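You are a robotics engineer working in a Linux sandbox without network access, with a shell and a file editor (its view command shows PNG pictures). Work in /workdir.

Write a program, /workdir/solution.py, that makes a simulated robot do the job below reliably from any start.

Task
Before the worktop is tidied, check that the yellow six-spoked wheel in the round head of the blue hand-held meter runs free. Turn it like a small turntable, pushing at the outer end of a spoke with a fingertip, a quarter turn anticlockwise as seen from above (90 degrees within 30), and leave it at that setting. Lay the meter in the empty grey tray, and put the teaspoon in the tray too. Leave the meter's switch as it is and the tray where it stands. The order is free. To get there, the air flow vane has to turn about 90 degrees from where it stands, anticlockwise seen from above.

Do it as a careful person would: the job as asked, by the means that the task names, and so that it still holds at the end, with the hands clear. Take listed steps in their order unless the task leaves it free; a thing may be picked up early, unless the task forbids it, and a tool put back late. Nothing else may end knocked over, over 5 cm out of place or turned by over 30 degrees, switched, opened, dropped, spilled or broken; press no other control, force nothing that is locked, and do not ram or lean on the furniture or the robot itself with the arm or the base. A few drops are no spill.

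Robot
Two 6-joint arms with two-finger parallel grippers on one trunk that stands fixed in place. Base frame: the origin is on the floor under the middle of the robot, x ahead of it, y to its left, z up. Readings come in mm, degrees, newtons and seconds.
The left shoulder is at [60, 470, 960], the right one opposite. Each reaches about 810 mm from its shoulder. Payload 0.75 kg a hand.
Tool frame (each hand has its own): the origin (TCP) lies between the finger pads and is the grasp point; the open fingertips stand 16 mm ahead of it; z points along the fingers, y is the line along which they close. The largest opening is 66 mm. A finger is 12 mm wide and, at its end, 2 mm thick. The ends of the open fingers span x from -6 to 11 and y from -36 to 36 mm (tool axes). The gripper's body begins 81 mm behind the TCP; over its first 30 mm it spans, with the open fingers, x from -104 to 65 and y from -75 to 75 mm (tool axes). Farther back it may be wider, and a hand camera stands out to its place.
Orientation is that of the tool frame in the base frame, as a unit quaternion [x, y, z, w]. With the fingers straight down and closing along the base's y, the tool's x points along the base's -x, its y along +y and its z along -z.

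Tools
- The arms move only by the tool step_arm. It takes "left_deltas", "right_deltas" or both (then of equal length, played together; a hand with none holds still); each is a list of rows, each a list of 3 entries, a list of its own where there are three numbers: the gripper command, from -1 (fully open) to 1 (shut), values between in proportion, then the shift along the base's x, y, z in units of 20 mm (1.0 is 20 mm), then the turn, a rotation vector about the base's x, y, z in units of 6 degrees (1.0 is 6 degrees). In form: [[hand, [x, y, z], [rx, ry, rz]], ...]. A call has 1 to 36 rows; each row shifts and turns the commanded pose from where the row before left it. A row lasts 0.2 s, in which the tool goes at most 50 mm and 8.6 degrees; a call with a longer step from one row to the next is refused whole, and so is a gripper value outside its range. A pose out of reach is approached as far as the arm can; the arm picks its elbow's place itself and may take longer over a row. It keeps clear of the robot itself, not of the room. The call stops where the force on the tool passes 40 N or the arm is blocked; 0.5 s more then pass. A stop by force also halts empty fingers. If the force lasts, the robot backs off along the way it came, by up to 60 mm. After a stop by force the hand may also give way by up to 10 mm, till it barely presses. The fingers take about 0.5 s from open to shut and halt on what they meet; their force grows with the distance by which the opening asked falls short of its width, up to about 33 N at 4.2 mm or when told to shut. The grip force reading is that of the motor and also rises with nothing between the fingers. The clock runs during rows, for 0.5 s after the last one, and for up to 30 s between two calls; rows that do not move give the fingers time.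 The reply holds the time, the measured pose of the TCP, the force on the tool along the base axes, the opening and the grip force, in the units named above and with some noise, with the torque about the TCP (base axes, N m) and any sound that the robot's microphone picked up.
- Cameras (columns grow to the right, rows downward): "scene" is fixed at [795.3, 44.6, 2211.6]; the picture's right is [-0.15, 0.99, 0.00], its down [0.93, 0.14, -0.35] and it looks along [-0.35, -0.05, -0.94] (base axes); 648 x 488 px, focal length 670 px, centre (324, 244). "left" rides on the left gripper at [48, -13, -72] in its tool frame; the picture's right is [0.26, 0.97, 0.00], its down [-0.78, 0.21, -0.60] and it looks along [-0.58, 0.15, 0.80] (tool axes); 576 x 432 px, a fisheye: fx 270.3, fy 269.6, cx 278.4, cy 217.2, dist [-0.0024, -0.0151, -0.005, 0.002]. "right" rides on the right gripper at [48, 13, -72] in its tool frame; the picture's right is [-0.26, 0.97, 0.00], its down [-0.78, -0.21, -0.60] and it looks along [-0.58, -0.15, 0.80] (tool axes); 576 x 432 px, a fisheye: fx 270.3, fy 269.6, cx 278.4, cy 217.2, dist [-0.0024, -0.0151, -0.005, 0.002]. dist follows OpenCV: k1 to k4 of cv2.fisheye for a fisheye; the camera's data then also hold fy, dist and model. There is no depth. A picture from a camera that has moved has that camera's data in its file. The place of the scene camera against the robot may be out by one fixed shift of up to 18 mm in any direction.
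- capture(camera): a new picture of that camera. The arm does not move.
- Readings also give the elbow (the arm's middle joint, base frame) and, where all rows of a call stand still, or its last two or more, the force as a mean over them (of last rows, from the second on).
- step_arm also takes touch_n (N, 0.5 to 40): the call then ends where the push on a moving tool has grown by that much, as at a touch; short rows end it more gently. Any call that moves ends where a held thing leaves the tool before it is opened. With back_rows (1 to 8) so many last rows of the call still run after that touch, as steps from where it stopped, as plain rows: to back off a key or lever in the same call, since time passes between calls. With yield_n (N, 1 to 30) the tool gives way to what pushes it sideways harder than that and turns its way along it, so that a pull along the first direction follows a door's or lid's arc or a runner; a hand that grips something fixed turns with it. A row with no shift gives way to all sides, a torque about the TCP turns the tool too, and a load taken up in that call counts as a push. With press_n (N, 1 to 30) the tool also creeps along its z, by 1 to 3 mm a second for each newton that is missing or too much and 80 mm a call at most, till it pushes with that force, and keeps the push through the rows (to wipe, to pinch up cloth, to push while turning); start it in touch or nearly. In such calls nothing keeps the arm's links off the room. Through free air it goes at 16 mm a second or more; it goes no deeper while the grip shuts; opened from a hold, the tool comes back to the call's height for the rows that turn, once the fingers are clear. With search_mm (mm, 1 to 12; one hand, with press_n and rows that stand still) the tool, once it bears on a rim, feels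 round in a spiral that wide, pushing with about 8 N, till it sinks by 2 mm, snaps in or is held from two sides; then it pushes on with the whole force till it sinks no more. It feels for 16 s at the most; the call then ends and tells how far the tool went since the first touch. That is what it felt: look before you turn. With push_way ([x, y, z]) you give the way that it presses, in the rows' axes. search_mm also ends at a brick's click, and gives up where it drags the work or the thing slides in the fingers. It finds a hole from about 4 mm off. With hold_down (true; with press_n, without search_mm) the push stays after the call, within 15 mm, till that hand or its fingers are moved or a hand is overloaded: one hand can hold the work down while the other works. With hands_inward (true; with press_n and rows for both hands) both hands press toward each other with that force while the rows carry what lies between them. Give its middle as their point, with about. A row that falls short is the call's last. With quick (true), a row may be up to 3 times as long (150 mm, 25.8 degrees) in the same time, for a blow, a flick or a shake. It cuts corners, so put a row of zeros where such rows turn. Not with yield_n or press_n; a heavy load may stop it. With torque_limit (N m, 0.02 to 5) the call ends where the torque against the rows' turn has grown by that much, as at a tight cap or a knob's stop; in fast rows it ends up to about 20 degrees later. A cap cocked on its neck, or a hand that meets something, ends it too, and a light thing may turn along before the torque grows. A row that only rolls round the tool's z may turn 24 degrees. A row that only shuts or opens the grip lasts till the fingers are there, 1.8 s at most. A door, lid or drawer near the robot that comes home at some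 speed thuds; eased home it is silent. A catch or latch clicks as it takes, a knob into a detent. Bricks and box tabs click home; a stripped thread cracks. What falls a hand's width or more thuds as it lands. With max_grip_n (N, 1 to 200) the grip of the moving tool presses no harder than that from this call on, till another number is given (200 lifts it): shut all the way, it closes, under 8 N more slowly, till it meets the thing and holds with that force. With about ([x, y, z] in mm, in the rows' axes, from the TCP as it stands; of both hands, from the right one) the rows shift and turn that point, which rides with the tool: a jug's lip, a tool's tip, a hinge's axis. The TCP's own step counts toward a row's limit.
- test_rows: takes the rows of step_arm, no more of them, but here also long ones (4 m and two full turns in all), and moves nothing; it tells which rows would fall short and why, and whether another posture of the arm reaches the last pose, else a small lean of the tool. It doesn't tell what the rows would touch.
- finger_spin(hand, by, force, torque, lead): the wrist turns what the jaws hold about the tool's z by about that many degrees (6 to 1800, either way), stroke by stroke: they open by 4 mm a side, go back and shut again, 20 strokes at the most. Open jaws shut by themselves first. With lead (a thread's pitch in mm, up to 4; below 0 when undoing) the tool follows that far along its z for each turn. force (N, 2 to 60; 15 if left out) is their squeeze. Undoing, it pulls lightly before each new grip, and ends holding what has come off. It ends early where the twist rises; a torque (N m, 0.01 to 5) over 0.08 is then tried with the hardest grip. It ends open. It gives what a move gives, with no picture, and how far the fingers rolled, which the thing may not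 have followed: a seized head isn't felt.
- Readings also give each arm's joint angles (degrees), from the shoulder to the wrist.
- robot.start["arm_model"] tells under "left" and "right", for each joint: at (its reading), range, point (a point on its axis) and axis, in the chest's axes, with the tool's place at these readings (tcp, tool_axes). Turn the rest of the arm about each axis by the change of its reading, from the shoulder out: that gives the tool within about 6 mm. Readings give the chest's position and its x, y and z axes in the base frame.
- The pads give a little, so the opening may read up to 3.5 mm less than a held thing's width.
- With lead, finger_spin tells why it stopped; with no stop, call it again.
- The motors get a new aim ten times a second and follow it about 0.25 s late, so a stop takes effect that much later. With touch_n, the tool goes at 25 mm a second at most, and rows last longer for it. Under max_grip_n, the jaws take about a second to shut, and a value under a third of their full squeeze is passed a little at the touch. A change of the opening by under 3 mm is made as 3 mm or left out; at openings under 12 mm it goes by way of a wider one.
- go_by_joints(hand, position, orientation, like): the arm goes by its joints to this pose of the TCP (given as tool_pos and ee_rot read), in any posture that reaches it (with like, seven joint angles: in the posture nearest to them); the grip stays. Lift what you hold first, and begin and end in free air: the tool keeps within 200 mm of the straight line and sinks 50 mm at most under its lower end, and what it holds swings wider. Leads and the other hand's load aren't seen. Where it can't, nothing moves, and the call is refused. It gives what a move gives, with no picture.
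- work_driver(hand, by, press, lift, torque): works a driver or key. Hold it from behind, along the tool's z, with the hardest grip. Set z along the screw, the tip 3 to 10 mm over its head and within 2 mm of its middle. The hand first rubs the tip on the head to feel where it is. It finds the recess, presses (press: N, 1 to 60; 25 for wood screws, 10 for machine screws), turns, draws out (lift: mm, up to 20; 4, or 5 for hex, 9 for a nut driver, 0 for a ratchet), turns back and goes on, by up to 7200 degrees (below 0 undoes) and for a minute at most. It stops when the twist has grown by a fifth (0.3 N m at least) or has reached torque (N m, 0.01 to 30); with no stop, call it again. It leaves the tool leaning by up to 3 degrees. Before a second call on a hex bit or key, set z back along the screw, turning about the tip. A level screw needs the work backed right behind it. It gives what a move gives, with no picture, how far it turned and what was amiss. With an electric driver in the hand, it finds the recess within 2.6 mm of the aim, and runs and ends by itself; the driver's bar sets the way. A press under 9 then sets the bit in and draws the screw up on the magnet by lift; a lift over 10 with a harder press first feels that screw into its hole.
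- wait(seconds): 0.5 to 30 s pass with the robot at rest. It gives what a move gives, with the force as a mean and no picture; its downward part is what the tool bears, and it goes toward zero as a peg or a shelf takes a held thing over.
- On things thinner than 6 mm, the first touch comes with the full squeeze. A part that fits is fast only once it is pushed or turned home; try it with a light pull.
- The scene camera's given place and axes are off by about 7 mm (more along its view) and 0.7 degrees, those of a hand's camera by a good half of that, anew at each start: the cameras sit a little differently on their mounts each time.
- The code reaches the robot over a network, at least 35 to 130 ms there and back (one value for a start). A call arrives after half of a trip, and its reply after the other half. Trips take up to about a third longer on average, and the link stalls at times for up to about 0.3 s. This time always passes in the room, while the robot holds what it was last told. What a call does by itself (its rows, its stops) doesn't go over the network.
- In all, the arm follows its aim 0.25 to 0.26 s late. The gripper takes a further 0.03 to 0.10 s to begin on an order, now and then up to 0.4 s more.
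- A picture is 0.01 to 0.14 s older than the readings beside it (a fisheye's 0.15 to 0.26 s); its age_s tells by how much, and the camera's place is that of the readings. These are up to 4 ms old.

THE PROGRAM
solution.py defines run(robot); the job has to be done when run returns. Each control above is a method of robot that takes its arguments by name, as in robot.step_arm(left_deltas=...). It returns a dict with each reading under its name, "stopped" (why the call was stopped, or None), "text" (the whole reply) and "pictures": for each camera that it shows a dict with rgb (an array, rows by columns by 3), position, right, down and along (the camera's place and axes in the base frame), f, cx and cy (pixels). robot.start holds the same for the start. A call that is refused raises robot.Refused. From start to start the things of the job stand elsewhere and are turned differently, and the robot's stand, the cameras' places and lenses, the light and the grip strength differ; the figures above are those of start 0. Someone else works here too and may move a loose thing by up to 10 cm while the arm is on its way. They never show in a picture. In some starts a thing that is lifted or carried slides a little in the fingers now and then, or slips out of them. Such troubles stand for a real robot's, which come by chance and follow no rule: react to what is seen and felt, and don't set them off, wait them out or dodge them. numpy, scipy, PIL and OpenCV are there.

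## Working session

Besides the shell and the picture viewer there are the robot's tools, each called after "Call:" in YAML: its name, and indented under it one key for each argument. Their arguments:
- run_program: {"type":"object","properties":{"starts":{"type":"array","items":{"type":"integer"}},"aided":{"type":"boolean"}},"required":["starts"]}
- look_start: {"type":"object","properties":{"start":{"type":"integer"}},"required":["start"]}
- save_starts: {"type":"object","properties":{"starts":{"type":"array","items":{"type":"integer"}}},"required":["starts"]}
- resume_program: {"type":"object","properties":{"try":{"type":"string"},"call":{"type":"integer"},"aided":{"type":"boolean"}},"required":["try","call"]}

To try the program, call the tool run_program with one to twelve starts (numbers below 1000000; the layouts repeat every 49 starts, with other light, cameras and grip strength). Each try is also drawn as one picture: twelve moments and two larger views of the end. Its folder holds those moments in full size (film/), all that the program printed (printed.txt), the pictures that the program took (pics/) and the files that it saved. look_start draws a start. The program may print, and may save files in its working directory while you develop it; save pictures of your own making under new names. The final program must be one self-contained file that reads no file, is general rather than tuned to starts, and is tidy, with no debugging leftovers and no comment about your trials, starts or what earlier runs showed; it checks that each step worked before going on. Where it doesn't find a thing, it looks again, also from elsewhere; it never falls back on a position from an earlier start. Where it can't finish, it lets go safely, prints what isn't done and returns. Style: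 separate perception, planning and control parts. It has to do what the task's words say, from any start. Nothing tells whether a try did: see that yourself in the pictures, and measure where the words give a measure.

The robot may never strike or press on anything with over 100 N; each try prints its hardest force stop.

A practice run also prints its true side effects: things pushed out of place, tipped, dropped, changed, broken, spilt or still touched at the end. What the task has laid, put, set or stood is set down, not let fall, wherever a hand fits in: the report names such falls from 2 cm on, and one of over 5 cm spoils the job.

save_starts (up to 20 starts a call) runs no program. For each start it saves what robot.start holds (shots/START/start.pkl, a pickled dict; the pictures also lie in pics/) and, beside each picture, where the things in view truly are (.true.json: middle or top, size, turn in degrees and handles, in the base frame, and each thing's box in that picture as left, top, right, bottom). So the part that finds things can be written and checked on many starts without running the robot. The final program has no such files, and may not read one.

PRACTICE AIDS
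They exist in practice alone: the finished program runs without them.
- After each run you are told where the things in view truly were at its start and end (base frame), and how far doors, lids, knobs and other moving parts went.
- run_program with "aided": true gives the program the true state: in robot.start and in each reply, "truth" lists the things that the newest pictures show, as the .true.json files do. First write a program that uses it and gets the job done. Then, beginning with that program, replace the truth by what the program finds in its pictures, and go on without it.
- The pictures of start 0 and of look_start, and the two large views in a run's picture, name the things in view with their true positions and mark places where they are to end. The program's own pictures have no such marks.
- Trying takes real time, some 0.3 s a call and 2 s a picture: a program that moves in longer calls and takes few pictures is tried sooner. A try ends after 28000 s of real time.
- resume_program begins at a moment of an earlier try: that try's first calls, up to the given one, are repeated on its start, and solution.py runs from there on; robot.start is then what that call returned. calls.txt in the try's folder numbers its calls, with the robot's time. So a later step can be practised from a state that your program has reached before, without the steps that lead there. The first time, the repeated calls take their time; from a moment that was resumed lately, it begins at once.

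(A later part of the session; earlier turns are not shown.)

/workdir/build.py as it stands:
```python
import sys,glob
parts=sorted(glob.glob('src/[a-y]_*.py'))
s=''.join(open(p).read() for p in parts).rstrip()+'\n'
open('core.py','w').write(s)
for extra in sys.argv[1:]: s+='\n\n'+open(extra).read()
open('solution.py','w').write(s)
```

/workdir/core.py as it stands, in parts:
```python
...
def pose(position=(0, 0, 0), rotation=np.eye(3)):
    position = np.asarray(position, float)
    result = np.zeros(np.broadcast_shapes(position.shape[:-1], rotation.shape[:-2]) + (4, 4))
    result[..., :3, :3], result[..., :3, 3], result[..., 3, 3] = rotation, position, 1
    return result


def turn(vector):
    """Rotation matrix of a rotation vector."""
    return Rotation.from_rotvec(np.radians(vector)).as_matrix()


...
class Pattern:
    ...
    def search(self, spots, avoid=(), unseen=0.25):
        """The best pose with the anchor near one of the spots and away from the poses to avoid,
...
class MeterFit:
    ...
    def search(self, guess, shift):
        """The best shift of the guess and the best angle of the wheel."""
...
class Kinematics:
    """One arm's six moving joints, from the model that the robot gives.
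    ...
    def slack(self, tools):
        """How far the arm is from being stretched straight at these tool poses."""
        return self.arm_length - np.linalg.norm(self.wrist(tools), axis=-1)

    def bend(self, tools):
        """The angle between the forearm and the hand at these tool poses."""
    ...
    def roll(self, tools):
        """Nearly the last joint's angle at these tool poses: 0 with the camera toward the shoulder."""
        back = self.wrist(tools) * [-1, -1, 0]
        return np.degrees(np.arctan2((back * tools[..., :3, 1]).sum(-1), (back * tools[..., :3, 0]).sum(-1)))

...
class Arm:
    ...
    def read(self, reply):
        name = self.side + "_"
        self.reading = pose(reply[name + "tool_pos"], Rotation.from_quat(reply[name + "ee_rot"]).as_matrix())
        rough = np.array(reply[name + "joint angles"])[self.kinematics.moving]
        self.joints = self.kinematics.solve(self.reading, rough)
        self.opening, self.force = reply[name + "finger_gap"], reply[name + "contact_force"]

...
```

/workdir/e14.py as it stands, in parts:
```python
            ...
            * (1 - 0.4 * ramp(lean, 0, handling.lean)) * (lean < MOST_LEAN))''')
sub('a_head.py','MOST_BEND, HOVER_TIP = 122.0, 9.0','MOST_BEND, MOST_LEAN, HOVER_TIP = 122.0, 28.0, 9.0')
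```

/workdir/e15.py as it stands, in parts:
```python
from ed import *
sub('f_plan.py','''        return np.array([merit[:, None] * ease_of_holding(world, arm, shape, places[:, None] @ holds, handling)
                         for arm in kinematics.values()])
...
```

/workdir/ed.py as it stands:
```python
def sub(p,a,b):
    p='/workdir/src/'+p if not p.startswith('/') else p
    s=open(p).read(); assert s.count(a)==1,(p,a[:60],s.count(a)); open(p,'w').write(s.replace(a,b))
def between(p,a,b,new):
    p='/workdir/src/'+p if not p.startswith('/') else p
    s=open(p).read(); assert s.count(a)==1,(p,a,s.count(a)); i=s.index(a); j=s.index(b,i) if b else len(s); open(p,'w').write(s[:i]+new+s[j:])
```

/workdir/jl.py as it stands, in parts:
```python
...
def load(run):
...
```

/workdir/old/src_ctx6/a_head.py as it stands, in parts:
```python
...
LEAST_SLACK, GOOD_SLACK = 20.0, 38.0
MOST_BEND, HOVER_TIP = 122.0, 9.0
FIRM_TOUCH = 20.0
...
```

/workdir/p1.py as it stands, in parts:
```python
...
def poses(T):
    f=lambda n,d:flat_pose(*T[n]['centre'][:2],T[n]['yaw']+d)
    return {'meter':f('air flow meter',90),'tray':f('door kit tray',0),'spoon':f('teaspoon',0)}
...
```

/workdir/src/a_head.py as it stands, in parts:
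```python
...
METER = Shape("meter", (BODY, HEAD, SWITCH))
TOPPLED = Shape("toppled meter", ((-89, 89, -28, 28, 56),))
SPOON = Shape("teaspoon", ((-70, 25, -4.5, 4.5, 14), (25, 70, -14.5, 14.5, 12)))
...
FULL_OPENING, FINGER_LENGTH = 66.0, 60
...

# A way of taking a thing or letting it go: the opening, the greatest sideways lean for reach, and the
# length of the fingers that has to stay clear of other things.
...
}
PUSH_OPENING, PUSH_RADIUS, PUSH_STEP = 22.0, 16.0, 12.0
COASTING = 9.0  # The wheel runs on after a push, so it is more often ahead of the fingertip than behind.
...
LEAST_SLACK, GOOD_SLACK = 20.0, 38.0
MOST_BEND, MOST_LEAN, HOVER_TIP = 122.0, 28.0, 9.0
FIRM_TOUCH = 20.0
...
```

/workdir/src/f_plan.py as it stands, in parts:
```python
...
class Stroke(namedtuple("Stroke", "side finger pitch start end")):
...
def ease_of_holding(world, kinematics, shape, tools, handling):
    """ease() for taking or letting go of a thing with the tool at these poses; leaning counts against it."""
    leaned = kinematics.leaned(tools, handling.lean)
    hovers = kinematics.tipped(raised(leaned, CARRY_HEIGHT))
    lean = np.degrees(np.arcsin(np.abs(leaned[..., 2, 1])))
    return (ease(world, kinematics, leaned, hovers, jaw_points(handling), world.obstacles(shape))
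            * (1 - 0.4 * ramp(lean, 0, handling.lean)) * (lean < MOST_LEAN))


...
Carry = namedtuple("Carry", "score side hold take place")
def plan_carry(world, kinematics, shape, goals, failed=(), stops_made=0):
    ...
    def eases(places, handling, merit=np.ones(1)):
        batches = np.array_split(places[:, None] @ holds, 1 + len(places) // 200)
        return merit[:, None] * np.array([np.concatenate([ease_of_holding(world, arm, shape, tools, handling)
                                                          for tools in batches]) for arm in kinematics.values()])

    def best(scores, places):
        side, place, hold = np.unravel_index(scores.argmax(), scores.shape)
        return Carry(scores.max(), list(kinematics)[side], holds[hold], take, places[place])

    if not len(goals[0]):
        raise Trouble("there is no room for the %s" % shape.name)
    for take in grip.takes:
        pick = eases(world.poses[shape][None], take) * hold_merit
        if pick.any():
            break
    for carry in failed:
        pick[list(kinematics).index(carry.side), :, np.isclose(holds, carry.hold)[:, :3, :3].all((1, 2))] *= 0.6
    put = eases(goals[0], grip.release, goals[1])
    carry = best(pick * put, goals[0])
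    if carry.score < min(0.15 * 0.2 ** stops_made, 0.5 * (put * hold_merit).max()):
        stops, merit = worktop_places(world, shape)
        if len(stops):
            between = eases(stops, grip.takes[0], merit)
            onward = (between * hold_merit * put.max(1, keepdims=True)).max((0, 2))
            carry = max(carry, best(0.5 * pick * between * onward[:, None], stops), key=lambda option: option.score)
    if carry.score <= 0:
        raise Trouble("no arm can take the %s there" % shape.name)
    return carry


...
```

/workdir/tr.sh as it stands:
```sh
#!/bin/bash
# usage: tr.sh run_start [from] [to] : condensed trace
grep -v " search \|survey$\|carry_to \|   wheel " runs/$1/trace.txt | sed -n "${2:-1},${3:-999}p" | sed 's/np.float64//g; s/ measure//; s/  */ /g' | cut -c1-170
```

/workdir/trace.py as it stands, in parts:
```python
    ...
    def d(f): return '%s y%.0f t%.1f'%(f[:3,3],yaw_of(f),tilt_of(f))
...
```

```bash
cd /workdir && for s in 0 1; do echo == $s; ./tr.sh 033_start$s | awk '/injected/{n++} n>=2' | grep -v "miss\|check_hold\|meter\|tray 30\|check_tray" | sed -n 1,48p | cut -c1-150; done
```

```text
== 0
273.9 #171 TROUBLE injected at 13
279.6 #175 stow teaspoon
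285.6 #178 teaspoon 30 0.59 [ 473. -204.7 915. ] y173 t0.0 TRUE [ 467. -206. 922.] 176 t18
285.6 #178 plan_carry right 0.02 (30, 10, 60) hold [-34. 5.1 15.4] y0 p-0 place [ 555. -325. 915.] y-80 t0.0 rel [ 92.1 -218.7 0. ] y-77 t0.0
285.6 #178 pick right teaspoon 
291.9 #180 teaspoon 30 0.45 [ 469.6 -205.5 915. ] y172 t0.0 TRUE [ 467. -206. 922.] 176 t18
296.1 #183 teaspoon 6 0.43 [ 472.4 -204. 915. ] y173 t0.0 TRUE [ 467. -206. 922.] 176 t18
297.4 #185 teaspoon 6 0.43 [ 472.8 -203.8 915. ] y173 t0.0 TRUE [ 467. -206. 922.] 176 t18
302.3 #189 lower False [17.3 14.4 9.2 4.2 0.5]
308.4 #194 lower True [38.5 30.4 25.8 25.8 25.8 26.4]
308.4 #194 touch_down [ 0.4 -1.5 2.4] F[-8.3 -5.2 7.2] slack 112
310.6 #195 MOVED teaspoon [-1. 5. 0.]
310.6 #196 TROUBLE the teaspoon is not in the fingers
316.4 #199 stow teaspoon
322.3 #202 teaspoon 30 0.54 [ 471.6 -200.5 915. ] y174 t0.0 TRUE [ 466. -201. 922.] 177 t4
322.3 #202 plan_carry right 0.00 (30, 10, 60) hold [-26. 4.8 15.5] y180 p0 place [ 555. -300. 915.] y-60 t0.0 rel [ 90.8 -193.7 0. ] y-57 t0.0
322.3 #202 pick right teaspoon 
331.8 #204 teaspoon 30 0.46 [ 471.7 -204. 915. ] y176 t0.0 TRUE [ 466. -201. 922.] 177 t4
335.7 #207 teaspoon 6 0.1 NONE TRUE [ 466. -201. 922.] 177 t4
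335.7 #207 TROUBLE the teaspoon was lost from sight
345.1 #210 stow teaspoon
351.0 #213 teaspoon 30 0.53 [ 472.3 -200.8 915. ] y174 t0.0 TRUE [ 466. -201. 922.] 177 t4
351.0 #213 plan_carry right 0.00 (30, 10, 60) hold [-34. 5.1 15.4] y0 p-0 place [ 555. -325. 915.] y-80 t0.0 rel [ 92.1 -218.7 0. ] y-77 t0.0
351.0 #213 pick right teaspoon 
357.3 #215 teaspoon 30 0.46 [ 472.4 -201.5 915. ] y174 t0.0 TRUE [ 466. -201. 922.] 177 t4
361.5 #218 teaspoon 6 0.39 [ 474.4 -199.6 915. ] y174 t0.0 TRUE [ 466. -201. 922.] 177 t4
362.8 #220 teaspoon 6 0.38 [ 471.8 -197.5 915. ] y173 t0.0 TRUE [ 466. -201. 922.] 177 t4
364.2 #222 teaspoon 6 0.39 [ 470.9 -197.4 915. ] y174 t0.0 TRUE [ 466. -201. 922.] 177 t4
365.6 #224 teaspoon 6 0.4 [ 471.6 -198.6 915. ] y175 t0.0 TRUE [ 466. -201. 922.] 177 t4
369.4 #227 lower False [15.6 12. 7.7 2.4]
375.6 #232 lower True [40.4 34.1 26.7 26. 26. 26.2]
375.6 #232 touch_down [-0.7 -0.2 2.2] F[-9.2 -5.1 5.9] slack 107
377.6 #233 MOVED teaspoon [-1. 3. 0.]
377.6 #234 TROUBLE the teaspoon is not in the fingers
383.4 #237 stow teaspoon
389.4 #240 teaspoon 30 0.46 [ 464.5 -198.9 915. ] y-174 t0.0 TRUE [ 465. -198. 922.] -176 t13
389.4 #240 plan_carry right 0.00 (30, 10, 60) hold [-13.3 5.2 17.3] y-6 p19 place [ 555. -375. 915.] y-60 t0.0 rel [ 94.6 -268.6 0. ] y-57 t0.0
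389.4 #240 pick right teaspoon 
395.6 #242 teaspoon 30 0.35 [ 465.3 -192.9 915. ] y-175 t0.0 TRUE [ 465. -198. 922.] -176 t13
400.1 #245 teaspoon 6 0.39 [ 461.6 -190.8 915. ] y-174 t0.0 TRUE [ 465. -198. 922.] -176 t13
401.4 #246 MOVED door kit tray [1. 4. 0.]
401.4 #247 teaspoon 6 0.48 [ 467.3 -189.6 915. ] y-175 t0.0 TRUE [ 465. -198. 922.] -176 t13
402.8 #249 teaspoon 6 0.47 [ 468.1 -190.1 915. ] y-175 t0.0 TRUE [ 465. -198. 922.] -176 t13
407.6 #253 lower False [18.9 15.8 10.2 4.1 0.9]
412.8 #257 lower True [38.9 31. 30. 30. 30.3]
412.8 #257 touch_down [-0.3 0.1 6.3] F[-8.6 -4.8 4.3] slack 173
414.7 #258 MOVED teaspoon [ 0. -3. 0.]
423.5 #264 set_down right 
== 1
293.1 #149 TROUBLE injected at 13
298.4 #152 stow teaspoon
305.2 #155 teaspoon 30 0.48 [361.6 -49.9 915. ] y171 t0.0 TRUE [365. -52. 922.] 169 t5
305.2 #155 plan_carry right 0.07 (30, 10, 60) hold [-34. 5.1 15.4] y0 p-0 place [358.9 10.7 918. ] y-11 t0.0 rel [20. 48. 3.] y180 t0.0
311.0 #157 pick right teaspoon 
315.4 #159 teaspoon 30 0.43 [368.5 -50.6 915. ] y169 t0.0 TRUE [365. -52. 922.] 169 t5
319.4 #162 teaspoon 6 0.38 [372.7 -51.5 915. ] y169 t0.0 TRUE [365. -52. 922.] 169 t5
320.8 #164 teaspoon 6 0.36 [375.3 -52.4 915. ] y169 t0.0 TRUE [365. -52. 922.] 169 t5
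322.3 #166 teaspoon 6 0.33 [376.8 -52.9 915. ] y168 t0.0 TRUE [365. -52. 922.] 169 t5
327.4 #170 lower False [16.1 13.1 8.4 3.9 -0.5]
332.6 #174 lower True [37.5 30.5 30.1 30.2 30.2]
332.6 #174 touch_down [-0.6 -0.7 6.2] F[-10.4 -11.3 2.4] slack 105
334.7 #176 TROUBLE the teaspoon is not in the fingers
340.8 #179 stow teaspoon
347.8 #182 teaspoon 30 0.58 [361.7 -50.6 915. ] y175 t0.0 TRUE [363. -53. 922.] 172 t13
347.8 #182 plan_carry right 0.06 (30, 10, 60) hold [-16.7 4.9 17.4] y-174 p19 place [359.3 11.3 918. ] y-10 t0.0 rel [20. 48. 3.] y180 t0.0
353.6 #184 pick right teaspoon 
360.5 #187 teaspoon 30 0.48 [372.9 -50.9 915. ] y174 t0.0 TRUE [363. -53. 922.] 172 t13
364.6 #190 teaspoon 6 0.17 NONE TRUE [363. -53. 922.] 172 t13
364.6 #190 TROUBLE the teaspoon was lost from sight
374.4 #193 stow teaspoon
381.5 #196 teaspoon 30 0.64 [362.3 -49.9 915. ] y175 t0.0 TRUE [363. -53. 922.] 172 t13
381.5 #196 plan_carry right 0.05 (30, 10, 60) hold [-26. 4.8 15.5] y180 p0 place [359.7 12.1 918. ] y-10 t0.0 rel [20. 48. 3.] y180 t0.0
387.0 #198 pick right teaspoon 
392.6 #200 teaspoon 30 0.65 [369.2 -51.5 915. ] y175 t0.0 TRUE [363. -53. 922.] 172 t13
396.7 #203 teaspoon 6 0.21 NONE TRUE [363. -53. 922.] 172 t13
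396.7 #203 TROUBLE the teaspoon was lost from sight
406.2 #206 stow teaspoon
413.0 #209 teaspoon 30 0.59 [361.1 -50. 915. ] y175 t0.0 TRUE [363. -53. 922.] 172 t13
413.0 #209 plan_carry right 0.04 (30, 10, 60) hold [-19. 5.1 15.4] y0 p-0 place [359.9 11.7 918. ] y-10 t0.0 rel [20. 48. 3.] y180 t0.0
418.7 #211 pick right teaspoon 
422.7 #213 teaspoon 30 0.63 [367.2 -51.3 915. ] y175 t0.0 TRUE [363. -53. 922.] 172 t13
426.8 #216 teaspoon 6 0.45 [367.7 -51. 915. ] y175 t0.0 TRUE [363. -53. 922.] 172 t13
430.6 #219 lower False [15.6 9. 5.3 -0.7]
436.1 #223 lower True [37.3 31.1 30.8 30.9 30.8]
436.1 #223 touch_down [ 0.5 -0.8 6.8] F[-7.8 -9.8 2.7] slack 112
438.1 #224 MOVED teaspoon [-1. -3. 0.]
450.1 #232 tray 6 [ 0 9 0 17] 0.84 [387.2 51. 913.6] y170 t0.6 TRUE [392. 45. 935.] -12 t0
451.5 #234 tray 6 [ 0 9 0 16] 0.83 [387.5 51.6 915.7] y170 t0.4 TRUE [392. 45. 935.] -12 t0
451.5 #234 carry_to_tray goal rel [20. 48. 3.] y180 t0.0
451.5 #234 set_down right 
459.2 #240 lower False [44.7 28.5 19.3 16.1 10.7 5.1 -1.7]
464.2 #244 lower True [36.3 30.2 28.5 27.7 27.4]
464.2 #244 touch_down [ 0.6 -0. 3.4] F[ -7.6 -13.1 0.2] slack 42
478.2 #252 teaspoon 30 0.82 [364.9 13.4 918. ] y-10 t0.0 TRUE [369. 8. 926.] -12 t5
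```

```bash
cd /workdir && python - <<'E'
import glob,re
from collections import Counter
C=Counter()
for r in sorted(sum((glob.glob('runs/%03d_start*'%a) for a in range(24,34)),[])):
    cur=None;hold=None
    try:L=open(r+'/trace.txt').read().split('\n')
    except: continue
    for l in L:
        m=re.search(r'plan_carry (\w+) ([\d.]+) (\(.*?\) )?hold \[ *(-?[\d.]+) +(-?[\d.]+) +(-?[\d.]+) *\]',l)
        if m: hold=abs(float(m[5]))>3
        if ' pick ' in l and 'teaspoon' in l: cur=hold
        elif cur is not None and 'TROUBLE' in l:
            C[(r[5:8]=='033',cur,l.split('TROUBLE')[1][:34])]+=1;cur=None
        elif cur is not None and 'check_hold' in l: C[(r[5:8]=='033',cur,'held')]+=1;cur=None
for k in sorted(C):print(k,C[k])
E
```

```text
(False, False, ' the hand met something too soon') 1
(False, False, ' the teaspoon was lost from sight') 20
(False, False, 'held') 77
(False, True, 'held') 1
(True, False, ' the hand met something too soon') 2
(True, False, ' the teaspoon was lost from sight') 1
(True, False, 'held') 7
(True, True, ' the teaspoon is not in the finger') 3
(True, True, ' the teaspoon was lost from sight') 3
(True, True, 'held') 4
```

```bash
cd /workdir && python - <<'E'
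from ed import *
between('a_head.py','# A way of taking a thing','PUSH_OPENING, PUSH_RADIUS','''# A way of taking a thing or letting it go: the opening, the sideways lean that may be added for reach,
# the most lean in all, and the length of the fingers that has to stay clear of other things.
Handling = namedtuple("Handling", "opening lean most_lean clear", defaults=[28, FINGER_LENGTH])

# How a thing is held: where along it, with the fingertips how high and at which slants to keep off a
# wall; the ways of taking it, for ever less room, and how good each is; the way of letting go; and the
# openings that mean it is in the hand.
Grip = namedtuple("Grip", "along tip_height slants takes release held")
GRIPS = {
    METER: Grip((-8, -22, 6), 7.0, [], {Handling(FULL_OPENING, 7): 1, Handling(60, 7, clear=0): 0.02},
                Handling(63, 14), (48, 60)),
    TOPPLED: Grip((0,), 20.0, [], {Handling(FULL_OPENING, 7): 1, Handling(44, 7, clear=0): 0.02},
                  Handling(48, 14), (20, 40)),
    SPOON: Grip((-15, -30), 0.0, [18, -18], {Handling(30, 10, 12): 1, Handling(19, 10): 0.5,
                                             Handling(17, 10, 12, clear=0): 0.02}, Handling(20, 26), (0.5, 12)),
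}
''')
sub('a_head.py','MOST_BEND, MOST_LEAN, HOVER_TIP = 122.0, 28.0, 9.0','MOST_BEND, HOVER_TIP = 122.0, 9.0')
sub('f_plan.py','(lean < MOST_LEAN)','(lean < handling.most_lean)')
sub('f_plan.py','''    for take in grip.takes:
        pick = eases(world.poses[shape][None], take) * hold_merit
        if pick.any():
            break
''','''    picks = np.array([merit * eases(world.poses[shape][None], take) for take, merit in grip.takes.items()])
    pick = picks.max(0) * hold_merit
''')
sub('f_plan.py','''        return Carry(scores.max()''','''        take = list(grip.takes)[picks[:, side, 0, hold].argmax()]
        return Carry(scores.max()''')
sub('f_plan.py','between = eases(stops, grip.takes[0], merit)','between = eases(stops, max(grip.takes, key=grip.takes.get), merit)')
E
awk 'length>120' src/*.py; sed -i 's/^LOSE=.*/LOSE=(SPOON,);SPAN=(-4,10)/' inject3.py; python build.py inject3.py trace.py && python -c "import solution"; sed -n '/^def plan_carry/,/^def best_goal/p' src/f_plan.py
```

```text
def plan_carry(world, kinematics, shape, goals, failed=(), stops_made=0):
    """The best way to take a thing to one of the goals, or else to a place on the worktop from
    which a second carry gets it there. The holds of failed carries count for less."""
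    holds, hold_merit = grasps(shape)
    grip = GRIPS[shape]

    def eases(places, handling, merit=np.ones(1)):
        batches = np.array_split(places[:, None] @ holds, 1 + len(places) // 200)
        return merit[:, None] * np.array([np.concatenate([ease_of_holding(world, arm, shape, tools, handling)
                                                          for tools in batches]) for arm in kinematics.values()])

    def best(scores, places):
        side, place, hold = np.unravel_index(scores.argmax(), scores.shape)
        take = list(grip.takes)[picks[:, side, 0, hold].argmax()]
        return Carry(scores.max(), list(kinematics)[side], holds[hold], take, places[place])

    if not len(goals[0]):
        raise Trouble("there is no room for the %s" % shape.name)
    picks = np.array([merit * eases(world.poses[shape][None], take) for take, merit in grip.takes.items()])
    pick = picks.max(0) * hold_merit
    for carry in failed:
        pick[list(kinematics).index(carry.side), :, np.isclose(holds, carry.hold)[:, :3, :3].all((1, 2))] *= 0.6
    put = eases(goals[0], grip.release, goals[1])
    carry = best(pick * put, goals[0])
    if carry.score < min(0.15 * 0.2 ** stops_made, 0.5 * (put * hold_merit).max()):
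        stops, merit = worktop_places(world, shape)
        if len(stops):
            between = eases(stops, max(grip.takes, key=grip.takes.get), merit)
            onward = (between * hold_merit * put.max(1, keepdims=True)).max((0, 2))
            carry = max(carry, best(0.5 * pick * between * onward[:, None], stops), key=lambda option: option.score)
    if carry.score <= 0:
        raise Trouble("no arm can take the %s there" % shape.name)
    return carry


def best_goal(world, kinematics, shape, hold, goals, near):
```

Call:
run_program:
  starts: [0,1,2,5,7,9]
  aided: true

```text
start 0: the program ran to its end; ended at 292 s after 186 calls; force stops 0; side effects: none; picture: runs/034_start0/film.png
truly, at the start (base frame, mm): air flow vane middle [376.0, 311.0, 925.0], turned to -0.0 degrees (shut 0.0, open 360.0); air flow meter middle [437.0, 310.0, 929.0], turned 89.0 degrees; door kit tray top [468.0, -114.0, 918.0], turned 180.0 degrees; teaspoon middle [515.0, -346.0, 922.0], turned 102.0 degrees; door kit tray middle [468.0, -114.0, 935.0], turned 180.0 degrees; air flow meter switch middle [497.0, 308.0, 956.0], turned to -0.0 degrees (shut 0.0, open 50.0); oak knob middle [655.0, 310.0, 929.0], turned -90.0 degrees; first wood screw middle [700.0, 210.0, 973.0], slid to -0.0 (shut 0.0, open 20.0); second wood screw middle [700.0, 110.0, 973.0], slid to -0.0 (shut 0.0, open 20.0); fixing rail middle [700.0, 110.0, 938.0], turned -90.0 degrees
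truly, at the end (base frame, mm): air flow vane middle [537.0, -99.0, 929.0], turned to -0.0 degrees (shut 0.0, open 360.0); air flow meter middle [476.0, -99.0, 933.0], turned -90.0 degrees; door kit tray top [468.0, -114.0, 918.0], turned 180.0 degrees; teaspoon middle [476.0, -143.0, 926.0], turned 5.0 degrees
truly, parts that move: air flow vane turns from 0 (shut) to 360 (open) degrees: -0 at the start, -0 to -0 on the way, -0 at the end; air flow meter switch turns from 0 (shut) to 50 (open) degrees: -0 at the start, -0 to -0 on the way, -0 at the end; first wood screw slides from 0 (shut) to 20 (open) mm: -0 at the start, -0 to -0 on the way, -0 at the end; second wood screw slides from 0 (shut) to 20 (open) mm: -0 at the start, -0 to -0 on the way, -0 at the end; driver battery release key turns from 0 (shut) to 14 (open) degrees: -0 at the start, -0 to -0 on the way, -0 at the end; cordless driver trigger slides from 0 (shut) to 7 (open) mm: -0 at the start, -0 to -0 on the way, -0 at the end; third wood screw slides from 0 (shut) to 20 (open) mm: 20.5 at the start, 20.5 to 20.5 on the way, 20.5 at the end; driver chuck turns from 0 (shut) to 360 (open) degrees: -0 at the start, -0 to -0 on the way, -0 at the end
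Trouble: injected at 9.
t 292 calls 186 wheel 89.6

start 1: the program ran to its end; ended at 301 s after 175 calls; force stops 1, the hardest at 40 N; side effects: teaspoon tipped; picture: runs/034_start1/film.png
truly, at the start (base frame, mm): air flow vane middle [493.0, 223.0, 925.0], turned to -0.0 degrees (shut 0.0, open 360.0); air flow meter middle [494.0, 284.0, 929.0], turned 179.0 degrees; door kit tray top [393.0, 61.0, 918.0], turned -12.0 degrees; teaspoon middle [389.0, -128.0, 922.0], turned 109.0 degrees; air flow meter switch middle [494.0, 344.0, 956.0], turned to -0.0 degrees (shut 0.0, open 50.0); door kit tray middle [393.0, 61.0, 935.0], turned -12.0 degrees; oak knob middle [555.0, 360.0, 929.0], turned -90.0 degrees; first wood screw middle [600.0, 260.0, 973.0], slid to -0.0 (shut 0.0, open 20.0); driver battery release key middle [611.0, 464.0, 951.0], turned to -0.0 degrees (shut 0.0, open 14.0); battery pack middle [608.0, 521.0, 951.0], turned -85.0 degrees; second wood screw middle [600.0, 160.0, 973.0], slid to -0.0 (shut 0.0, open 20.0); fixing rail middle [600.0, 160.0, 938.0], turned -90.0 degrees; first panel cam middle [585.0, -170.0, 933.0], turned to 0.0 degrees (shut 0.0, open 180.0); third wood screw middle [600.0, 60.0, 953.0], slid to 20.5 (shut 0.0, open 20.0); first standing dowel middle [660.0, -110.0, 946.0], slid to 0.0 (shut 0.0, open 11.0); cordless driver trigger middle [724.0, 499.0, 951.0], slid to -0.0 (shut 0.0, open 7.0)
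truly, at the end (base frame, mm): air flow vane middle [340.0, 97.0, 929.0], turned to 0.0 degrees (shut 0.0, open 360.0); air flow meter middle [400.0, 84.0, 933.0], turned 77.0 degrees; door kit tray top [393.0, 61.0, 918.0], turned -12.0 degrees; teaspoon middle [394.0, 20.0, 927.0], turned -10.0 degrees; moisture meter switch middle [597.0, -525.0, 956.0], turned to -0.0 degrees (shut 0.0, open 50.0); oak knob middle [555.0, 360.0, 929.0], turned -90.0 degrees; moisture meter middle [638.0, -531.0, 929.0], turned -98.0 degrees
truly, parts that move: air flow vane turns from 0 (shut) to 360 (open) degrees: -0 at the start, -0 to -0 on the way, 0 at the end; air flow meter switch turns from 0 (shut) to 50 (open) degrees: -0 at the start, -0 to -0 on the way, -0 at the end; first wood screw slides from 0 (shut) to 20 (open) mm: -0 at the start, -0 to -0 on the way, -0 at the end; driver battery release key turns from 0 (shut) to 14 (open) degrees: -0 at the start, -0 to -0 on the way, -0 at the end; second wood screw slides from 0 (shut) to 20 (open) mm: -0 at the start, -0 to -0 on the way, -0 at the end; first panel cam turns from 0 (shut) to 180 (open) degrees: 0 at the start, 0 to 0 on the way, 0 at the end; third wood screw slides from 0 (shut) to 20 (open) mm: 20.5 at the start, 20.5 to 20.5 on the way, 20.5 at the end; first standing dowel slides from 0 (shut) to 11 (open) mm: 0 at the start, 0 to 0 on the way, 0 at the end
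Trouble: injected at 8.
Trouble: stopped in row 20 (left hand): the force on the tool passed its limit at 40 N (the readings are from after the stop); the commanded pose is now the measured one.
Trouble: stopped in row 7 (right hand): the held thing left the tool; the commanded pose is now the measured one.
t 300 calls 175 wheel 90.1

start 2: the program ran to its end; ended at 984 s after 499 calls; force stops 0; side effects: none; picture: runs/034_start2/film.png
truly, at the start (base frame, mm): air flow vane middle [351.0, 248.0, 925.0], turned to -0.0 degrees (shut 0.0, open 360.0); air flow meter middle [408.0, 270.0, 929.0], turned 110.0 degrees; door kit tray top [397.0, 4.0, 918.0], turned 81.0 degrees; teaspoon middle [346.0, -301.0, 922.0], turned 31.0 degrees; door kit tray middle [397.0, 4.0, 935.0], turned 81.0 degrees; air flow meter switch middle [464.0, 290.0, 956.0], turned to -0.0 degrees (shut 0.0, open 50.0); first wood screw middle [600.0, 210.0, 973.0], slid to -0.0 (shut 0.0, open 20.0); oak knob middle [555.0, 310.0, 929.0], turned -90.0 degrees; second wood screw middle [600.0, 110.0, 973.0], slid to -0.0 (shut 0.0, open 20.0); third wood screw middle [600.0, 10.0, 953.0], slid to 20.5 (shut 0.0, open 20.0); first panel cam middle [585.0, -220.0, 933.0], turned to 0.0 degrees (shut 0.0, open 180.0); fixing rail middle [600.0, 110.0, 938.0], turned -90.0 degrees; driver battery release key middle [611.0, 413.0, 951.0], turned to -0.0 degrees (shut 0.0, open 14.0); first standing dowel middle [660.0, -160.0, 946.0], slid to 0.0 (shut 0.0, open 11.0); drawer side panel middle [620.0, -280.0, 924.0], turned -90.0 degrees; second panel cam middle [585.0, -340.0, 933.0], turned to 0.0 degrees (shut 0.0, open 180.0)
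truly, at the end (base frame, mm): air flow vane middle [411.0, -59.0, 929.0], turned to 0.0 degrees (shut 0.0, open 360.0); air flow meter middle [421.0, 2.0, 933.0], turned 171.0 degrees; door kit tray top [397.0, 4.0, 918.0], turned 81.0 degrees; teaspoon middle [385.0, -92.0, 926.0], turned -5.0 degrees; cabinet leg middle [580.0, 630.0, 955.0], turned -90.0 degrees; moisture meter switch middle [597.0, -576.0, 956.0], turned to -0.0 degrees (shut 0.0, open 50.0); battery pack middle [608.0, 471.0, 951.0], turned -85.0 degrees; moisture meter middle [637.0, -581.0, 929.0], turned -98.0 degrees; driver battery release key middle [611.0, 413.0, 951.0], turned to -0.0 degrees (shut 0.0, open 14.0)
truly, parts that move: air flow vane turns from 0 (shut) to 360 (open) degrees: -0 at the start, -0 to -0 on the way, 0 at the end; air flow meter switch turns from 0 (shut) to 50 (open) degrees: -0 at the start, -0 to -0 on the way, -0 at the end; first wood screw slides from 0 (shut) to 20 (open) mm: -0 at the start, -0 to -0 on the way, -0 at the end; second wood screw slides from 0 (shut) to 20 (open) mm: -0 at the start, -0 to -0 on the way, -0 at the end; third wood screw slides from 0 (shut) to 20 (open) mm: 20.5 at the start, 20.5 to 20.5 on the way, 20.5 at the end; first panel cam turns from 0 (shut) to 180 (open) degrees: 0 at the start, 0 to 0 on the way, 0 at the end; driver battery release key turns from 0 (shut) to 14 (open) degrees: -0 at the start, -0 to -0 on the way, -0 at the end; first standing dowel slides from 0 (shut) to 11 (open) mm: 0 at the start, 0 to 0 on the way, 0 at the end
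Trouble: the teaspoon was lost from sight.
Trouble: injected at -2.
Trouble: the teaspoon is not where it seemed to be.
Trouble: the teaspoon is nowhere to be seen.
Trouble: the teaspoon is nowhere to be seen.
Trouble: the teaspoon is nowhere to be seen.
Trouble: the teaspoon is nowhere to be seen.
Trouble: the teaspoon is nowhere to be seen.
Trouble: the teaspoon is nowhere to be seen.
Trouble: the teaspoon is nowhere to be seen.
Trouble: the teaspoon is nowhere to be seen.
Trouble: the teaspoon is nowhere to be seen.
Not done: the teaspoon is not in the tray.
t 984 calls 499 wheel 90.1

start 5: the program ran to its end; ended at 227 s after 144 calls; force stops 0; side effects: none; picture: runs/034_start5/film.png
truly, at the start (base frame, mm): air flow vane middle [366.0, 236.0, 925.0], turned to -0.0 degrees (shut 0.0, open 360.0); air flow meter middle [388.0, 179.0, 929.0], turned 21.0 degrees; door kit tray top [390.0, -51.0, 918.0], turned 93.0 degrees; teaspoon middle [465.0, -245.0, 922.0], turned 15.0 degrees; air flow meter switch middle [410.0, 123.0, 956.0], turned to -0.0 degrees (shut 0.0, open 50.0); door kit tray middle [390.0, -51.0, 935.0], turned 93.0 degrees; second wood screw middle [650.0, 110.0, 973.0], slid to -0.0 (shut 0.0, open 20.0); first panel cam middle [635.0, -220.0, 933.0], turned to 0.0 degrees (shut 0.0, open 180.0); third wood screw middle [650.0, 10.0, 953.0], slid to 20.5 (shut 0.0, open 20.0); first wood screw middle [650.0, 210.0, 973.0], slid to -0.0 (shut 0.0, open 20.0); fixing rail middle [650.0, 110.0, 938.0], turned -90.0 degrees; oak knob middle [605.0, 310.0, 929.0], turned -90.0 degrees
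truly, at the end (base frame, mm): air flow vane middle [408.0, 13.0, 929.0], turned to 0.0 degrees (shut 0.0, open 360.0); air flow meter middle [412.0, -48.0, 933.0], turned 4.0 degrees; door kit tray top [390.0, -51.0, 918.0], turned 93.0 degrees; teaspoon middle [348.0, -39.0, 926.0], turned 93.0 degrees; moisture meter switch middle [647.0, -576.0, 956.0], turned to -0.0 degrees (shut 0.0, open 50.0)
truly, parts that move: air flow vane turns from 0 (shut) to 360 (open) degrees: -0 at the start, -0 to -0 on the way, 0 at the end; air flow meter switch turns from 0 (shut) to 50 (open) degrees: -0 at the start, -0 to -0 on the way, -0 at the end; second wood screw slides from 0 (shut) to 20 (open) mm: -0 at the start, -0 to -0 on the way, -0 at the end; first panel cam turns from 0 (shut) to 180 (open) degrees: 0 at the start, 0 to 0 on the way, 0 at the end; third wood screw slides from 0 (shut) to 20 (open) mm: 20.5 at the start, 20.5 to 20.5 on the way, 20.5 at the end; first wood screw slides from 0 (shut) to 20 (open) mm: -0 at the start, -0 to -0 on the way, -0 at the end; driver battery release key turns from 0 (shut) to 14 (open) degrees: -0 at the start, -0 to -0 on the way, -0 at the end; first standing dowel slides from 0 (shut) to 11 (open) mm: 0 at the start, 0 to 0 on the way, 0 at the end
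Trouble: injected at 6.
t 227 calls 144 wheel 89.8

start 7: the program ran to its end; ended at 322 s after 206 calls; force stops 0; side effects: none; picture: runs/034_start7/film.png
truly, at the start (base frame, mm): air flow vane middle [513.0, 240.0, 925.0], turned to -0.0 degrees (shut 0.0, open 360.0); air flow meter middle [453.0, 231.0, 929.0], turned -82.0 degrees; door kit tray top [475.0, -104.0, 918.0], turned -91.0 degrees; teaspoon middle [398.0, -342.0, 922.0], turned -63.0 degrees; air flow meter switch middle [393.0, 222.0, 956.0], turned to -0.0 degrees (shut 0.0, open 50.0); door kit tray middle [475.0, -104.0, 935.0], turned -91.0 degrees; oak knob middle [605.0, 260.0, 929.0], turned -90.0 degrees; first wood screw middle [650.0, 160.0, 973.0], slid to -0.0 (shut 0.0, open 20.0); second wood screw middle [650.0, 60.0, 973.0], slid to -0.0 (shut 0.0, open 20.0); fixing rail middle [650.0, 60.0, 938.0], turned -90.0 degrees; third wood screw middle [650.0, -40.0, 953.0], slid to 20.5 (shut 0.0, open 20.0); driver battery release key middle [661.0, 363.0, 951.0], turned to -0.0 degrees (shut 0.0, open 14.0)
truly, at the end (base frame, mm): air flow vane middle [498.0, -36.0, 929.0], turned to 0.0 degrees (shut 0.0, open 360.0); air flow meter middle [496.0, -97.0, 933.0], turned -2.0 degrees; door kit tray top [475.0, -99.0, 918.0], turned -91.0 degrees; teaspoon middle [433.0, -99.0, 926.0], turned 90.0 degrees; moisture meter switch middle [647.0, -626.0, 956.0], turned to -0.0 degrees (shut 0.0, open 50.0)
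truly, parts that move: air flow vane turns from 0 (shut) to 360 (open) degrees: -0 at the start, -0 to -0 on the way, 0 at the end; air flow meter switch turns from 0 (shut) to 50 (open) degrees: -0 at the start, -0 to -0 on the way, -0 at the end; first wood screw slides from 0 (shut) to 20 (open) mm: -0 at the start, -0 to -0 on the way, -0 at the end; second wood screw slides from 0 (shut) to 20 (open) mm: -0 at the start, -0 to -0 on the way, -0 at the end; third wood screw slides from 0 (shut) to 20 (open) mm: 20.5 at the start, 20.5 to 20.5 on the way, 20.5 at the end; driver battery release key turns from 0 (shut) to 14 (open) degrees: -0 at the start, -0 to -0 on the way, -0 at the end; cordless driver trigger slides from 0 (shut) to 7 (open) mm: -0 at the start, -0 to -0 on the way, -0 at the end; driver chuck turns from 0 (shut) to 360 (open) degrees: -0 at the start, -0 to -0 on the way, -0 at the end
Trouble: the teaspoon was lost from sight.
Trouble: injected at 3.
t 322 calls 206 wheel 89.8

start 9: the program ran to its end; ended at 159 s after 107 calls; force stops 0; side effects: none; picture: runs/034_start9/film.png
truly, at the start (base frame, mm): air flow vane middle [503.0, 220.0, 925.0], turned to -0.0 degrees (shut 0.0, open 360.0); air flow meter middle [444.0, 236.0, 929.0], turned -105.0 degrees; door kit tray top [426.0, -13.0, 918.0], turned 61.0 degrees; teaspoon middle [509.0, -241.0, 922.0], turned 65.0 degrees; door kit tray middle [426.0, -13.0, 935.0], turned 61.0 degrees; screw carton middle [650.0, 700.0, 942.0], turned -82.0 degrees; cabinet leg middle [630.0, 580.0, 955.0], turned -90.0 degrees; air flow meter switch middle [386.0, 252.0, 956.0], turned to -0.0 degrees (shut 0.0, open 50.0); second wood screw middle [650.0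, 60.0, 973.0], slid to -0.0 (shut 0.0, open 20.0); first panel cam middle [635.0, -270.0, 933.0], turned to 0.0 degrees (shut 0.0, open 180.0); fixing rail middle [650.0, 60.0, 938.0], turned -90.0 degrees
truly, at the end (base frame, mm): air flow vane middle [380.0, -59.0, 929.0], turned to 0.0 degrees (shut 0.0, open 360.0); air flow meter middle [416.0, -9.0, 933.0], turned 144.0 degrees; door kit tray top [426.0, -13.0, 918.0], turned 61.0 degrees; teaspoon middle [460.0, -43.0, 926.0], turned 61.0 degrees; cabinet leg middle [630.0, 580.0, 955.0], turned -90.0 degrees; moisture meter switch middle [647.0, -625.0, 956.0], turned to -0.0 degrees (shut 0.0, open 50.0)
truly, parts that move: air flow vane turns from 0 (shut) to 360 (open) degrees: -0 at the start, -0 to -0 on the way, 0 at the end; air flow meter switch turns from 0 (shut) to 50 (open) degrees: -0 at the start, -0 to -0 on the way, -0 at the end; second wood screw slides from 0 (shut) to 20 (open) mm: -0 at the start, -0 to -0 on the way, -0 at the end; first panel cam turns from 0 (shut) to 180 (open) degrees: 0 at the start, 0 to 0 on the way, 0 at the end; driver battery release key turns from 0 (shut) to 14 (open) degrees: -0 at the start, -0 to -0 on the way, -0 at the end; cordless driver trigger slides from 0 (shut) to 7 (open) mm: -0 at the start, -0 to -0 on the way, -0 at the end; driver chuck turns from 0 (shut) to 360 (open) degrees: -0 at the start, -0 to -0 on the way, -0 at the end; first wood screw slides from 0 (shut) to 20 (open) mm: -0 at the start, -0 to -0 on the way, -0 at the end
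no injection
t 159 calls 107 wheel 90.7
```

```bash
cd /workdir && ./tr.sh 034_start1 | awk '/injected/{n++} n>=1' | grep -v "miss" | sed -n 1,75p | cut -c1-150
```

```text
150.4 #89 TROUBLE injected at 8
159.1 #92 stow teaspoon
166.0 #95 teaspoon 30 0.65 [352.9 -39.6 915. ] y-14 t0.0 TRUE [361. -43. 923.] -11 t176
166.0 #95 plan_carry left 0.51 (30, 10, 12, 60) hold [-22.2 0.2 15.8] y0 p-12 place [378.3 32.5 918. ] y-11 t0.0 rel [ 0. 42. 3.] y180 t0.0
170.1 #96 check_tray left
175.6 #99 tray 30 0.46 [19 16 21 19] 0.91 [393.2 60.9 912.1] y170 t0.6 TRUE [393. 61. 935.] -12 t0
175.6 #99 meter 30 0.97 [40 78 44 33] 0.98 [399.8 83. 920.4] y170 t1.0 spoke 30.0 TRUE [400. 84. 933.] 168 t0 w0.0
175.6 #99 pick left teaspoon 
180.8 #100 STOP stopped in row 20 (left hand): the force on the tool passed its limit at 40 N (the readings are from after the F [-5.5 10.7 -7.3] gap 
180.8 #100 TROUBLE stopped in row 20 (left hand): the force on the tool passed its limit at 40 N (the readings are from after the stop); the commanded
187.4 #102 stow teaspoon
194.5 #105 teaspoon 30 0.62 [352.8 -39.3 915. ] y-14 t0.0 TRUE [361. -43. 923.] -11 t176
194.5 #105 plan_carry right 0.07 (19, 10, 28, 60) hold [-5.8 -4.4 14.7] y-174 p-19 place [387.8 24.3 918. ] y178 t0.0 rel [ 0. 36. 3.] y8 t0.0
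194.5 #105 check_tray right
200.4 #107 tray 30 0.43 [11 38 21 19] 0.86 [386.9 67.7 911.6] y169 t2.1 TRUE [393. 61. 935.] -12 t0
200.4 #107 meter 30 0.41 [40 22 15 3] 0.94 [392.4 95. 922.8] y169 t2.6 spoke 29.7 TRUE [400. 84. 933.] 168 t0 w0.0
200.4 #107 pick right teaspoon 
205.1 #109 teaspoon 30 0.69 [355.8 -39.4 915. ] y-13 t0.0 TRUE [361. -43. 923.] -11 t176
209.4 #112 teaspoon 6 0.52 [354.5 -38.6 915. ] y-14 t0.0 TRUE [361. -43. 923.] -11 t176
210.8 #114 teaspoon 6 0.56 [357. -38.8 915. ] y-12 t0.0 TRUE [361. -43. 923.] -11 t176
212.3 #116 teaspoon 6 0.56 [355.6 -38.8 915. ] y-13 t0.0 TRUE [361. -43. 923.] -11 t176
217.4 #120 lower False [15.3 12.2 7.7 2.6 -1.3]
221.2 #123 lower True [36.7 31.5 31.3 31.3]
221.2 #123 touch_down [-0.8 1.8 7.3] F[3.5 1.6 8.1] slack 98
223.3 #125 check_hold gap 5.9 hold [-5.8 -4.4 14.7] y-174 p-19.0 thing [354.4 -37.7 921.4] y-13 t0.3 slack 98
225.8 #126 STOP stopped in row 7 (right hand): the held thing left the tool; the commanded pose is now thed one F [1.3 1.7 0.2] gap 0.0
225.8 #126 TROUBLE stopped in row 7 (right hand): the held thing left the tool; the commanded pose is now thed one
231.0 #129 stow teaspoon
237.9 #132 teaspoon 30 0.75 [336.8 -58.8 915. ] y-27 t0.0 TRUE [346. -62. 923.] -25 t176
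237.9 #132 plan_carry left 0.81 (30, 10, 12, 60) hold [-14.4 -0.1 17.5] y180 p12 place [379.7 31.9 918. ] y-11 t0.0 rel [-0. 42. 3.] y180 t0.0
241.9 #133 check_tray left
247.5 #136 tray 30 0.47 [18 15 21 20] 0.93 [392.6 61.4 912.4] y170 t1.0 TRUE [393. 61. 935.] -12 t0
247.5 #136 meter 30 0.94 [40 78 47 33] 0.99 [399.4 82.4 920.5] y169 t0.8 spoke 30.1 TRUE [400. 84. 933.] 168 t0 w0.0
247.5 #136 pick left teaspoon 
250.5 #138 teaspoon 30 0.46 [340.8 -60.7 915. ] y-24 t0.0 TRUE [346. -62. 923.] -25 t176
254.6 #141 teaspoon 6 0.39 [338.2 -57.5 915. ] y-24 t0.0 TRUE [346. -62. 923.] -25 t176
259.8 #145 lower False [17.7 11.5 5.2 3.8 -2.2]
264.7 #149 lower True [35.8 27.9 26.2 26.3 26.4]
264.7 #149 touch_down [-0.1 1.7 2.4] F[-6.3 11. 0. ] slack 39
266.7 #150 MOVED teaspoon [2. 4. 0.]
266.7 #151 check_hold gap 6.5 hold [-14.4 -0.1 17.5] y180 p12.0 thing [337.9 -56.3 917.1] y-24 t2.3 slack 39
268.8 #153 check_hold gap 6.5 hold [-14.4 -0.1 17.5] y180 p12.0 thing [339. -60.7 977.1] y-23 t10.8 slack 34
270.8 #155 check_hold gap 6.5 hold [-14.4 -0.1 17.5] y180 p12.0 thing [386. 15.9 979.7] y-11 t0.7 slack 43
270.8 #155 tray 6 [ 0 11 0 15] 0.84 [393.9 59.9 913.5] y170 t0.8 TRUE [393. 61. 935.] -12 t0
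270.8 #155 carry_to_tray goal rel [-0. 42. 3.] y180 t0.0
270.8 #155 set_down left 
280.1 #162 lower False [48.4 40.2 31.1 23.6 15.3 12.5 8.7 -0.1]
285.2 #166 lower True [37.9 34.7 29.5 26.5 26.5]
285.2 #166 touch_down [-0.4 -0.4 2.5] F[ 2.7 -6.2 8.7] slack 69
293.7 #171 check_tray left
296.1 #173 tray 30 0.42 [15 18 19 23] 0.91 [393.6 63.9 912.7] y170 t1.6 TRUE [393. 61. 935.] -12 t0
296.1 #173 meter 30 0.92 [40 78 46 33] 0.99 [399.5 82.9 920.8] y170 t0.9 spoke 30.1 TRUE [400. 84. 933.] 167 t0 w0.0
296.1 #173 teaspoon 30 0.67 [390.7 22.3 918. ] y-3 t0.0 TRUE [394. 20. 927.] -10 t176
```

```bash
cd /workdir && python - <<'E'
import pickle,numpy as np
from core import *
np.set_printoptions(precision=1,suppress=True,linewidth=180)
start,MOV=pickle.load(open('runs/034_start1/mov.pkl','rb'))
K=Kinematics(start,'left')
prev=None
for m in MOV:
    if m['side']=='left' and 95<m['n']<=101:
        T=pose(m['tool_pos'],Rotation.from_quat(m['ee_rot']).as_matrix())
        print(m['n'],len(m['rows']),T[:3,3],'slack %.0f roll %.0f bend %.0f'%(K.slack(T),K.roll(T),K.bend(T)),np.array(m['joint angles']),m['contact_force'],m['stopped'])
        if m['stopped']:
            P=prev.copy()
            for r in m['rows']:
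                P=pose(P[:3,3]+20*np.array(r[1]),turn(6*np.array(r[2]))@P[:3,:3]);print('    ',P[:3,3],'slack %.0f roll %.0f bend %.0f z'%(K.slack(P),K.roll(P),K.bend(P)),P[:3,2]*10,np.array(r[1])*20,np.array(r[2])*6)
        prev=T
E
grep -n "^ *9[89]\|^ *10[01]" runs/034_start1/calls.txt | cut -c1-200
```

```text
97 16 [ 346.6  180.4 1072.7] slack 100 roll 8 bend 92 [44.9  7.7  0.  77.9  0.8 91.8  8.1] [-11.9, 13.5, -11.1] None
98 5 [ 366.1   98.2 1061.6] slack 48 roll -1 bend 96 [50.  23.5  0.  57.   1.4 96.2 -0.6] [-15.4, 18.6, -11.7] None
100 22 [ 333.4   -0.4 1033.4] slack 13 roll -94 bend 101 [ 62.8  40.    0.   34.8  -8.3 100.7 -96. ] [-5.5, 10.7, -7.3] stopped in row 20 (left hand): the force on the tool passed its limit at 40 N (the readings are from after the stop); the commanded pose is now the measured one
     [ 366.9   98.9 1061.4] slack 48 roll -1 bend 96 z [  0.2  -0.6 -10. ] [ 0.8  0.7 -0.2] [ 0.2 -0.2  0. ]
     [ 364.8   93.3 1059.6] slack 44 roll -6 bend 97 z [  0.2  -0.5 -10. ] [-2.1 -5.6 -1.9] [ 0.7  0.1 -6.2]
     [ 362.8   87.6 1057.5] slack 41 roll -12 bend 98 z [  0.1  -0.4 -10. ] [-2.1 -5.6 -2. ] [ 0.7  0.1 -6.2]
     [ 360.7   82.  1055.5] slack 37 roll -17 bend 100 z [  0.1  -0.2 -10. ] [-2.1 -5.6 -2. ] [ 0.7 -0.  -6.2]
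     [ 358.7   76.4 1053.5] slack 34 roll -23 bend 101 z [  0.1  -0.1 -10. ] [-2.1 -5.6 -2. ] [ 0.7 -0.1 -6.2]
     [ 356.6   70.8 1051.5] slack 30 roll -28 bend 102 z [  0.1  -0.  -10. ] [-2.  -5.6 -2. ] [ 0.7 -0.2 -6.2]
     [ 354.6   65.2 1049.6] slack 28 roll -34 bend 103 z [  0.1   0.1 -10. ] [-2.1 -5.6 -2. ] [ 0.7 -0.3 -6.2]
     [ 352.5   59.6 1047.6] slack 25 roll -39 bend 103 z [  0.2   0.2 -10. ] [-2.1 -5.6 -2. ] [ 0.7 -0.3 -6.2]
     [ 350.5   54.  1045.6] slack 23 roll -44 bend 104 z [  0.3   0.3 -10. ] [-2.1 -5.6 -2. ] [ 0.7 -0.4 -6.2]
     [ 348.4   48.4 1043.7] slack 21 roll -50 bend 104 z [  0.4   0.4 -10. ] [-2.1 -5.6 -1.9] [ 0.6 -0.5 -6.2]
     [ 347.1   41.7 1041.7] slack 20 roll -55 bend 104 z [  0.6   0.3 -10. ] [-1.4 -6.7 -2. ] [ 0.2 -0.9 -6.2]
     [ 345.    36.  1039.9] slack 19 roll -60 bend 103 z [  0.8   0.3 -10. ] [-2.  -5.7 -1.8] [ 0.3 -0.8 -6.2]
     [ 343.    30.4 1038.1] slack 19 roll -66 bend 102 z [ 1.   0.3 -9.9] [-2.  -5.6 -1.8] [ 0.4 -0.8 -6.2]
     [ 340.9   24.8 1036.2] slack 19 roll -71 bend 101 z [ 1.2  0.3 -9.9] [-2.  -5.6 -1.8] [ 0.5 -0.8 -6.2]
     [ 338.9   19.2 1034.3] slack 18 roll -76 bend 101 z [ 1.3  0.2 -9.9] [-2.1 -5.6 -1.9] [ 0.5 -0.8 -6.2]
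     [ 336.8   13.6 1032.3] slack 18 roll -82 bend 100 z [ 1.5  0.2 -9.9] [-2.1 -5.6 -2. ] [ 0.6 -0.7 -6.2]
     [ 332.8   11.9 1055.7] slack 19 roll -87 bend 98 z [ 1.8 -0.4 -9.8] [-4.  -1.7 23.4] [-2.  -2.2 -6.2]
     [ 330.8    6.2 1054. ] slack 20 roll -92 bend 97 z [ 2.  -0.5 -9.8] [-2.  -5.7 -1.7] [ 0.2 -1.1 -6.1]
     [ 328.8    0.6 1052.3] slack 22 roll -98 bend 94 z [ 2.1 -0.7 -9.7] [-2.  -5.7 -1.7] [ 0.2 -1.1 -6.1]
     [ 326.6   -5.2 1050.5] slack 24 roll -104 bend 92 z [ 2.2 -0.9 -9.7] [-2.2 -5.8 -1.8] [ 0.  -1.1 -6.2]
     [ 325.   -10.6 1048.8] slack 26 roll -109 bend 90 z [ 2.3 -1.2 -9.7] [-1.6 -5.5 -1.7] [ 0.  -1.3 -6.1]
     [ 325.   -10.6 1048.8] slack 26 roll -109 bend 90 z [ 2.3 -1.2 -9.7] [0 0 0] [0 0 0]
101 30 [ 250.2  562.5 1142.6] slack 166 roll -1 bend 108 [-26.4 -24.4   0.   98.1   0.6 108.3  -0.8] [-7.0, -3.7, -9.8] None
98:98 175.6 s step_arm
99:99 175.7 s capture
100:100 180.8 s step_arm
101:101 187.4 s step_arm
```

```bash
cd /workdir && python build.py trace.py && python -c "import solution"
```

```text
(no output)
```

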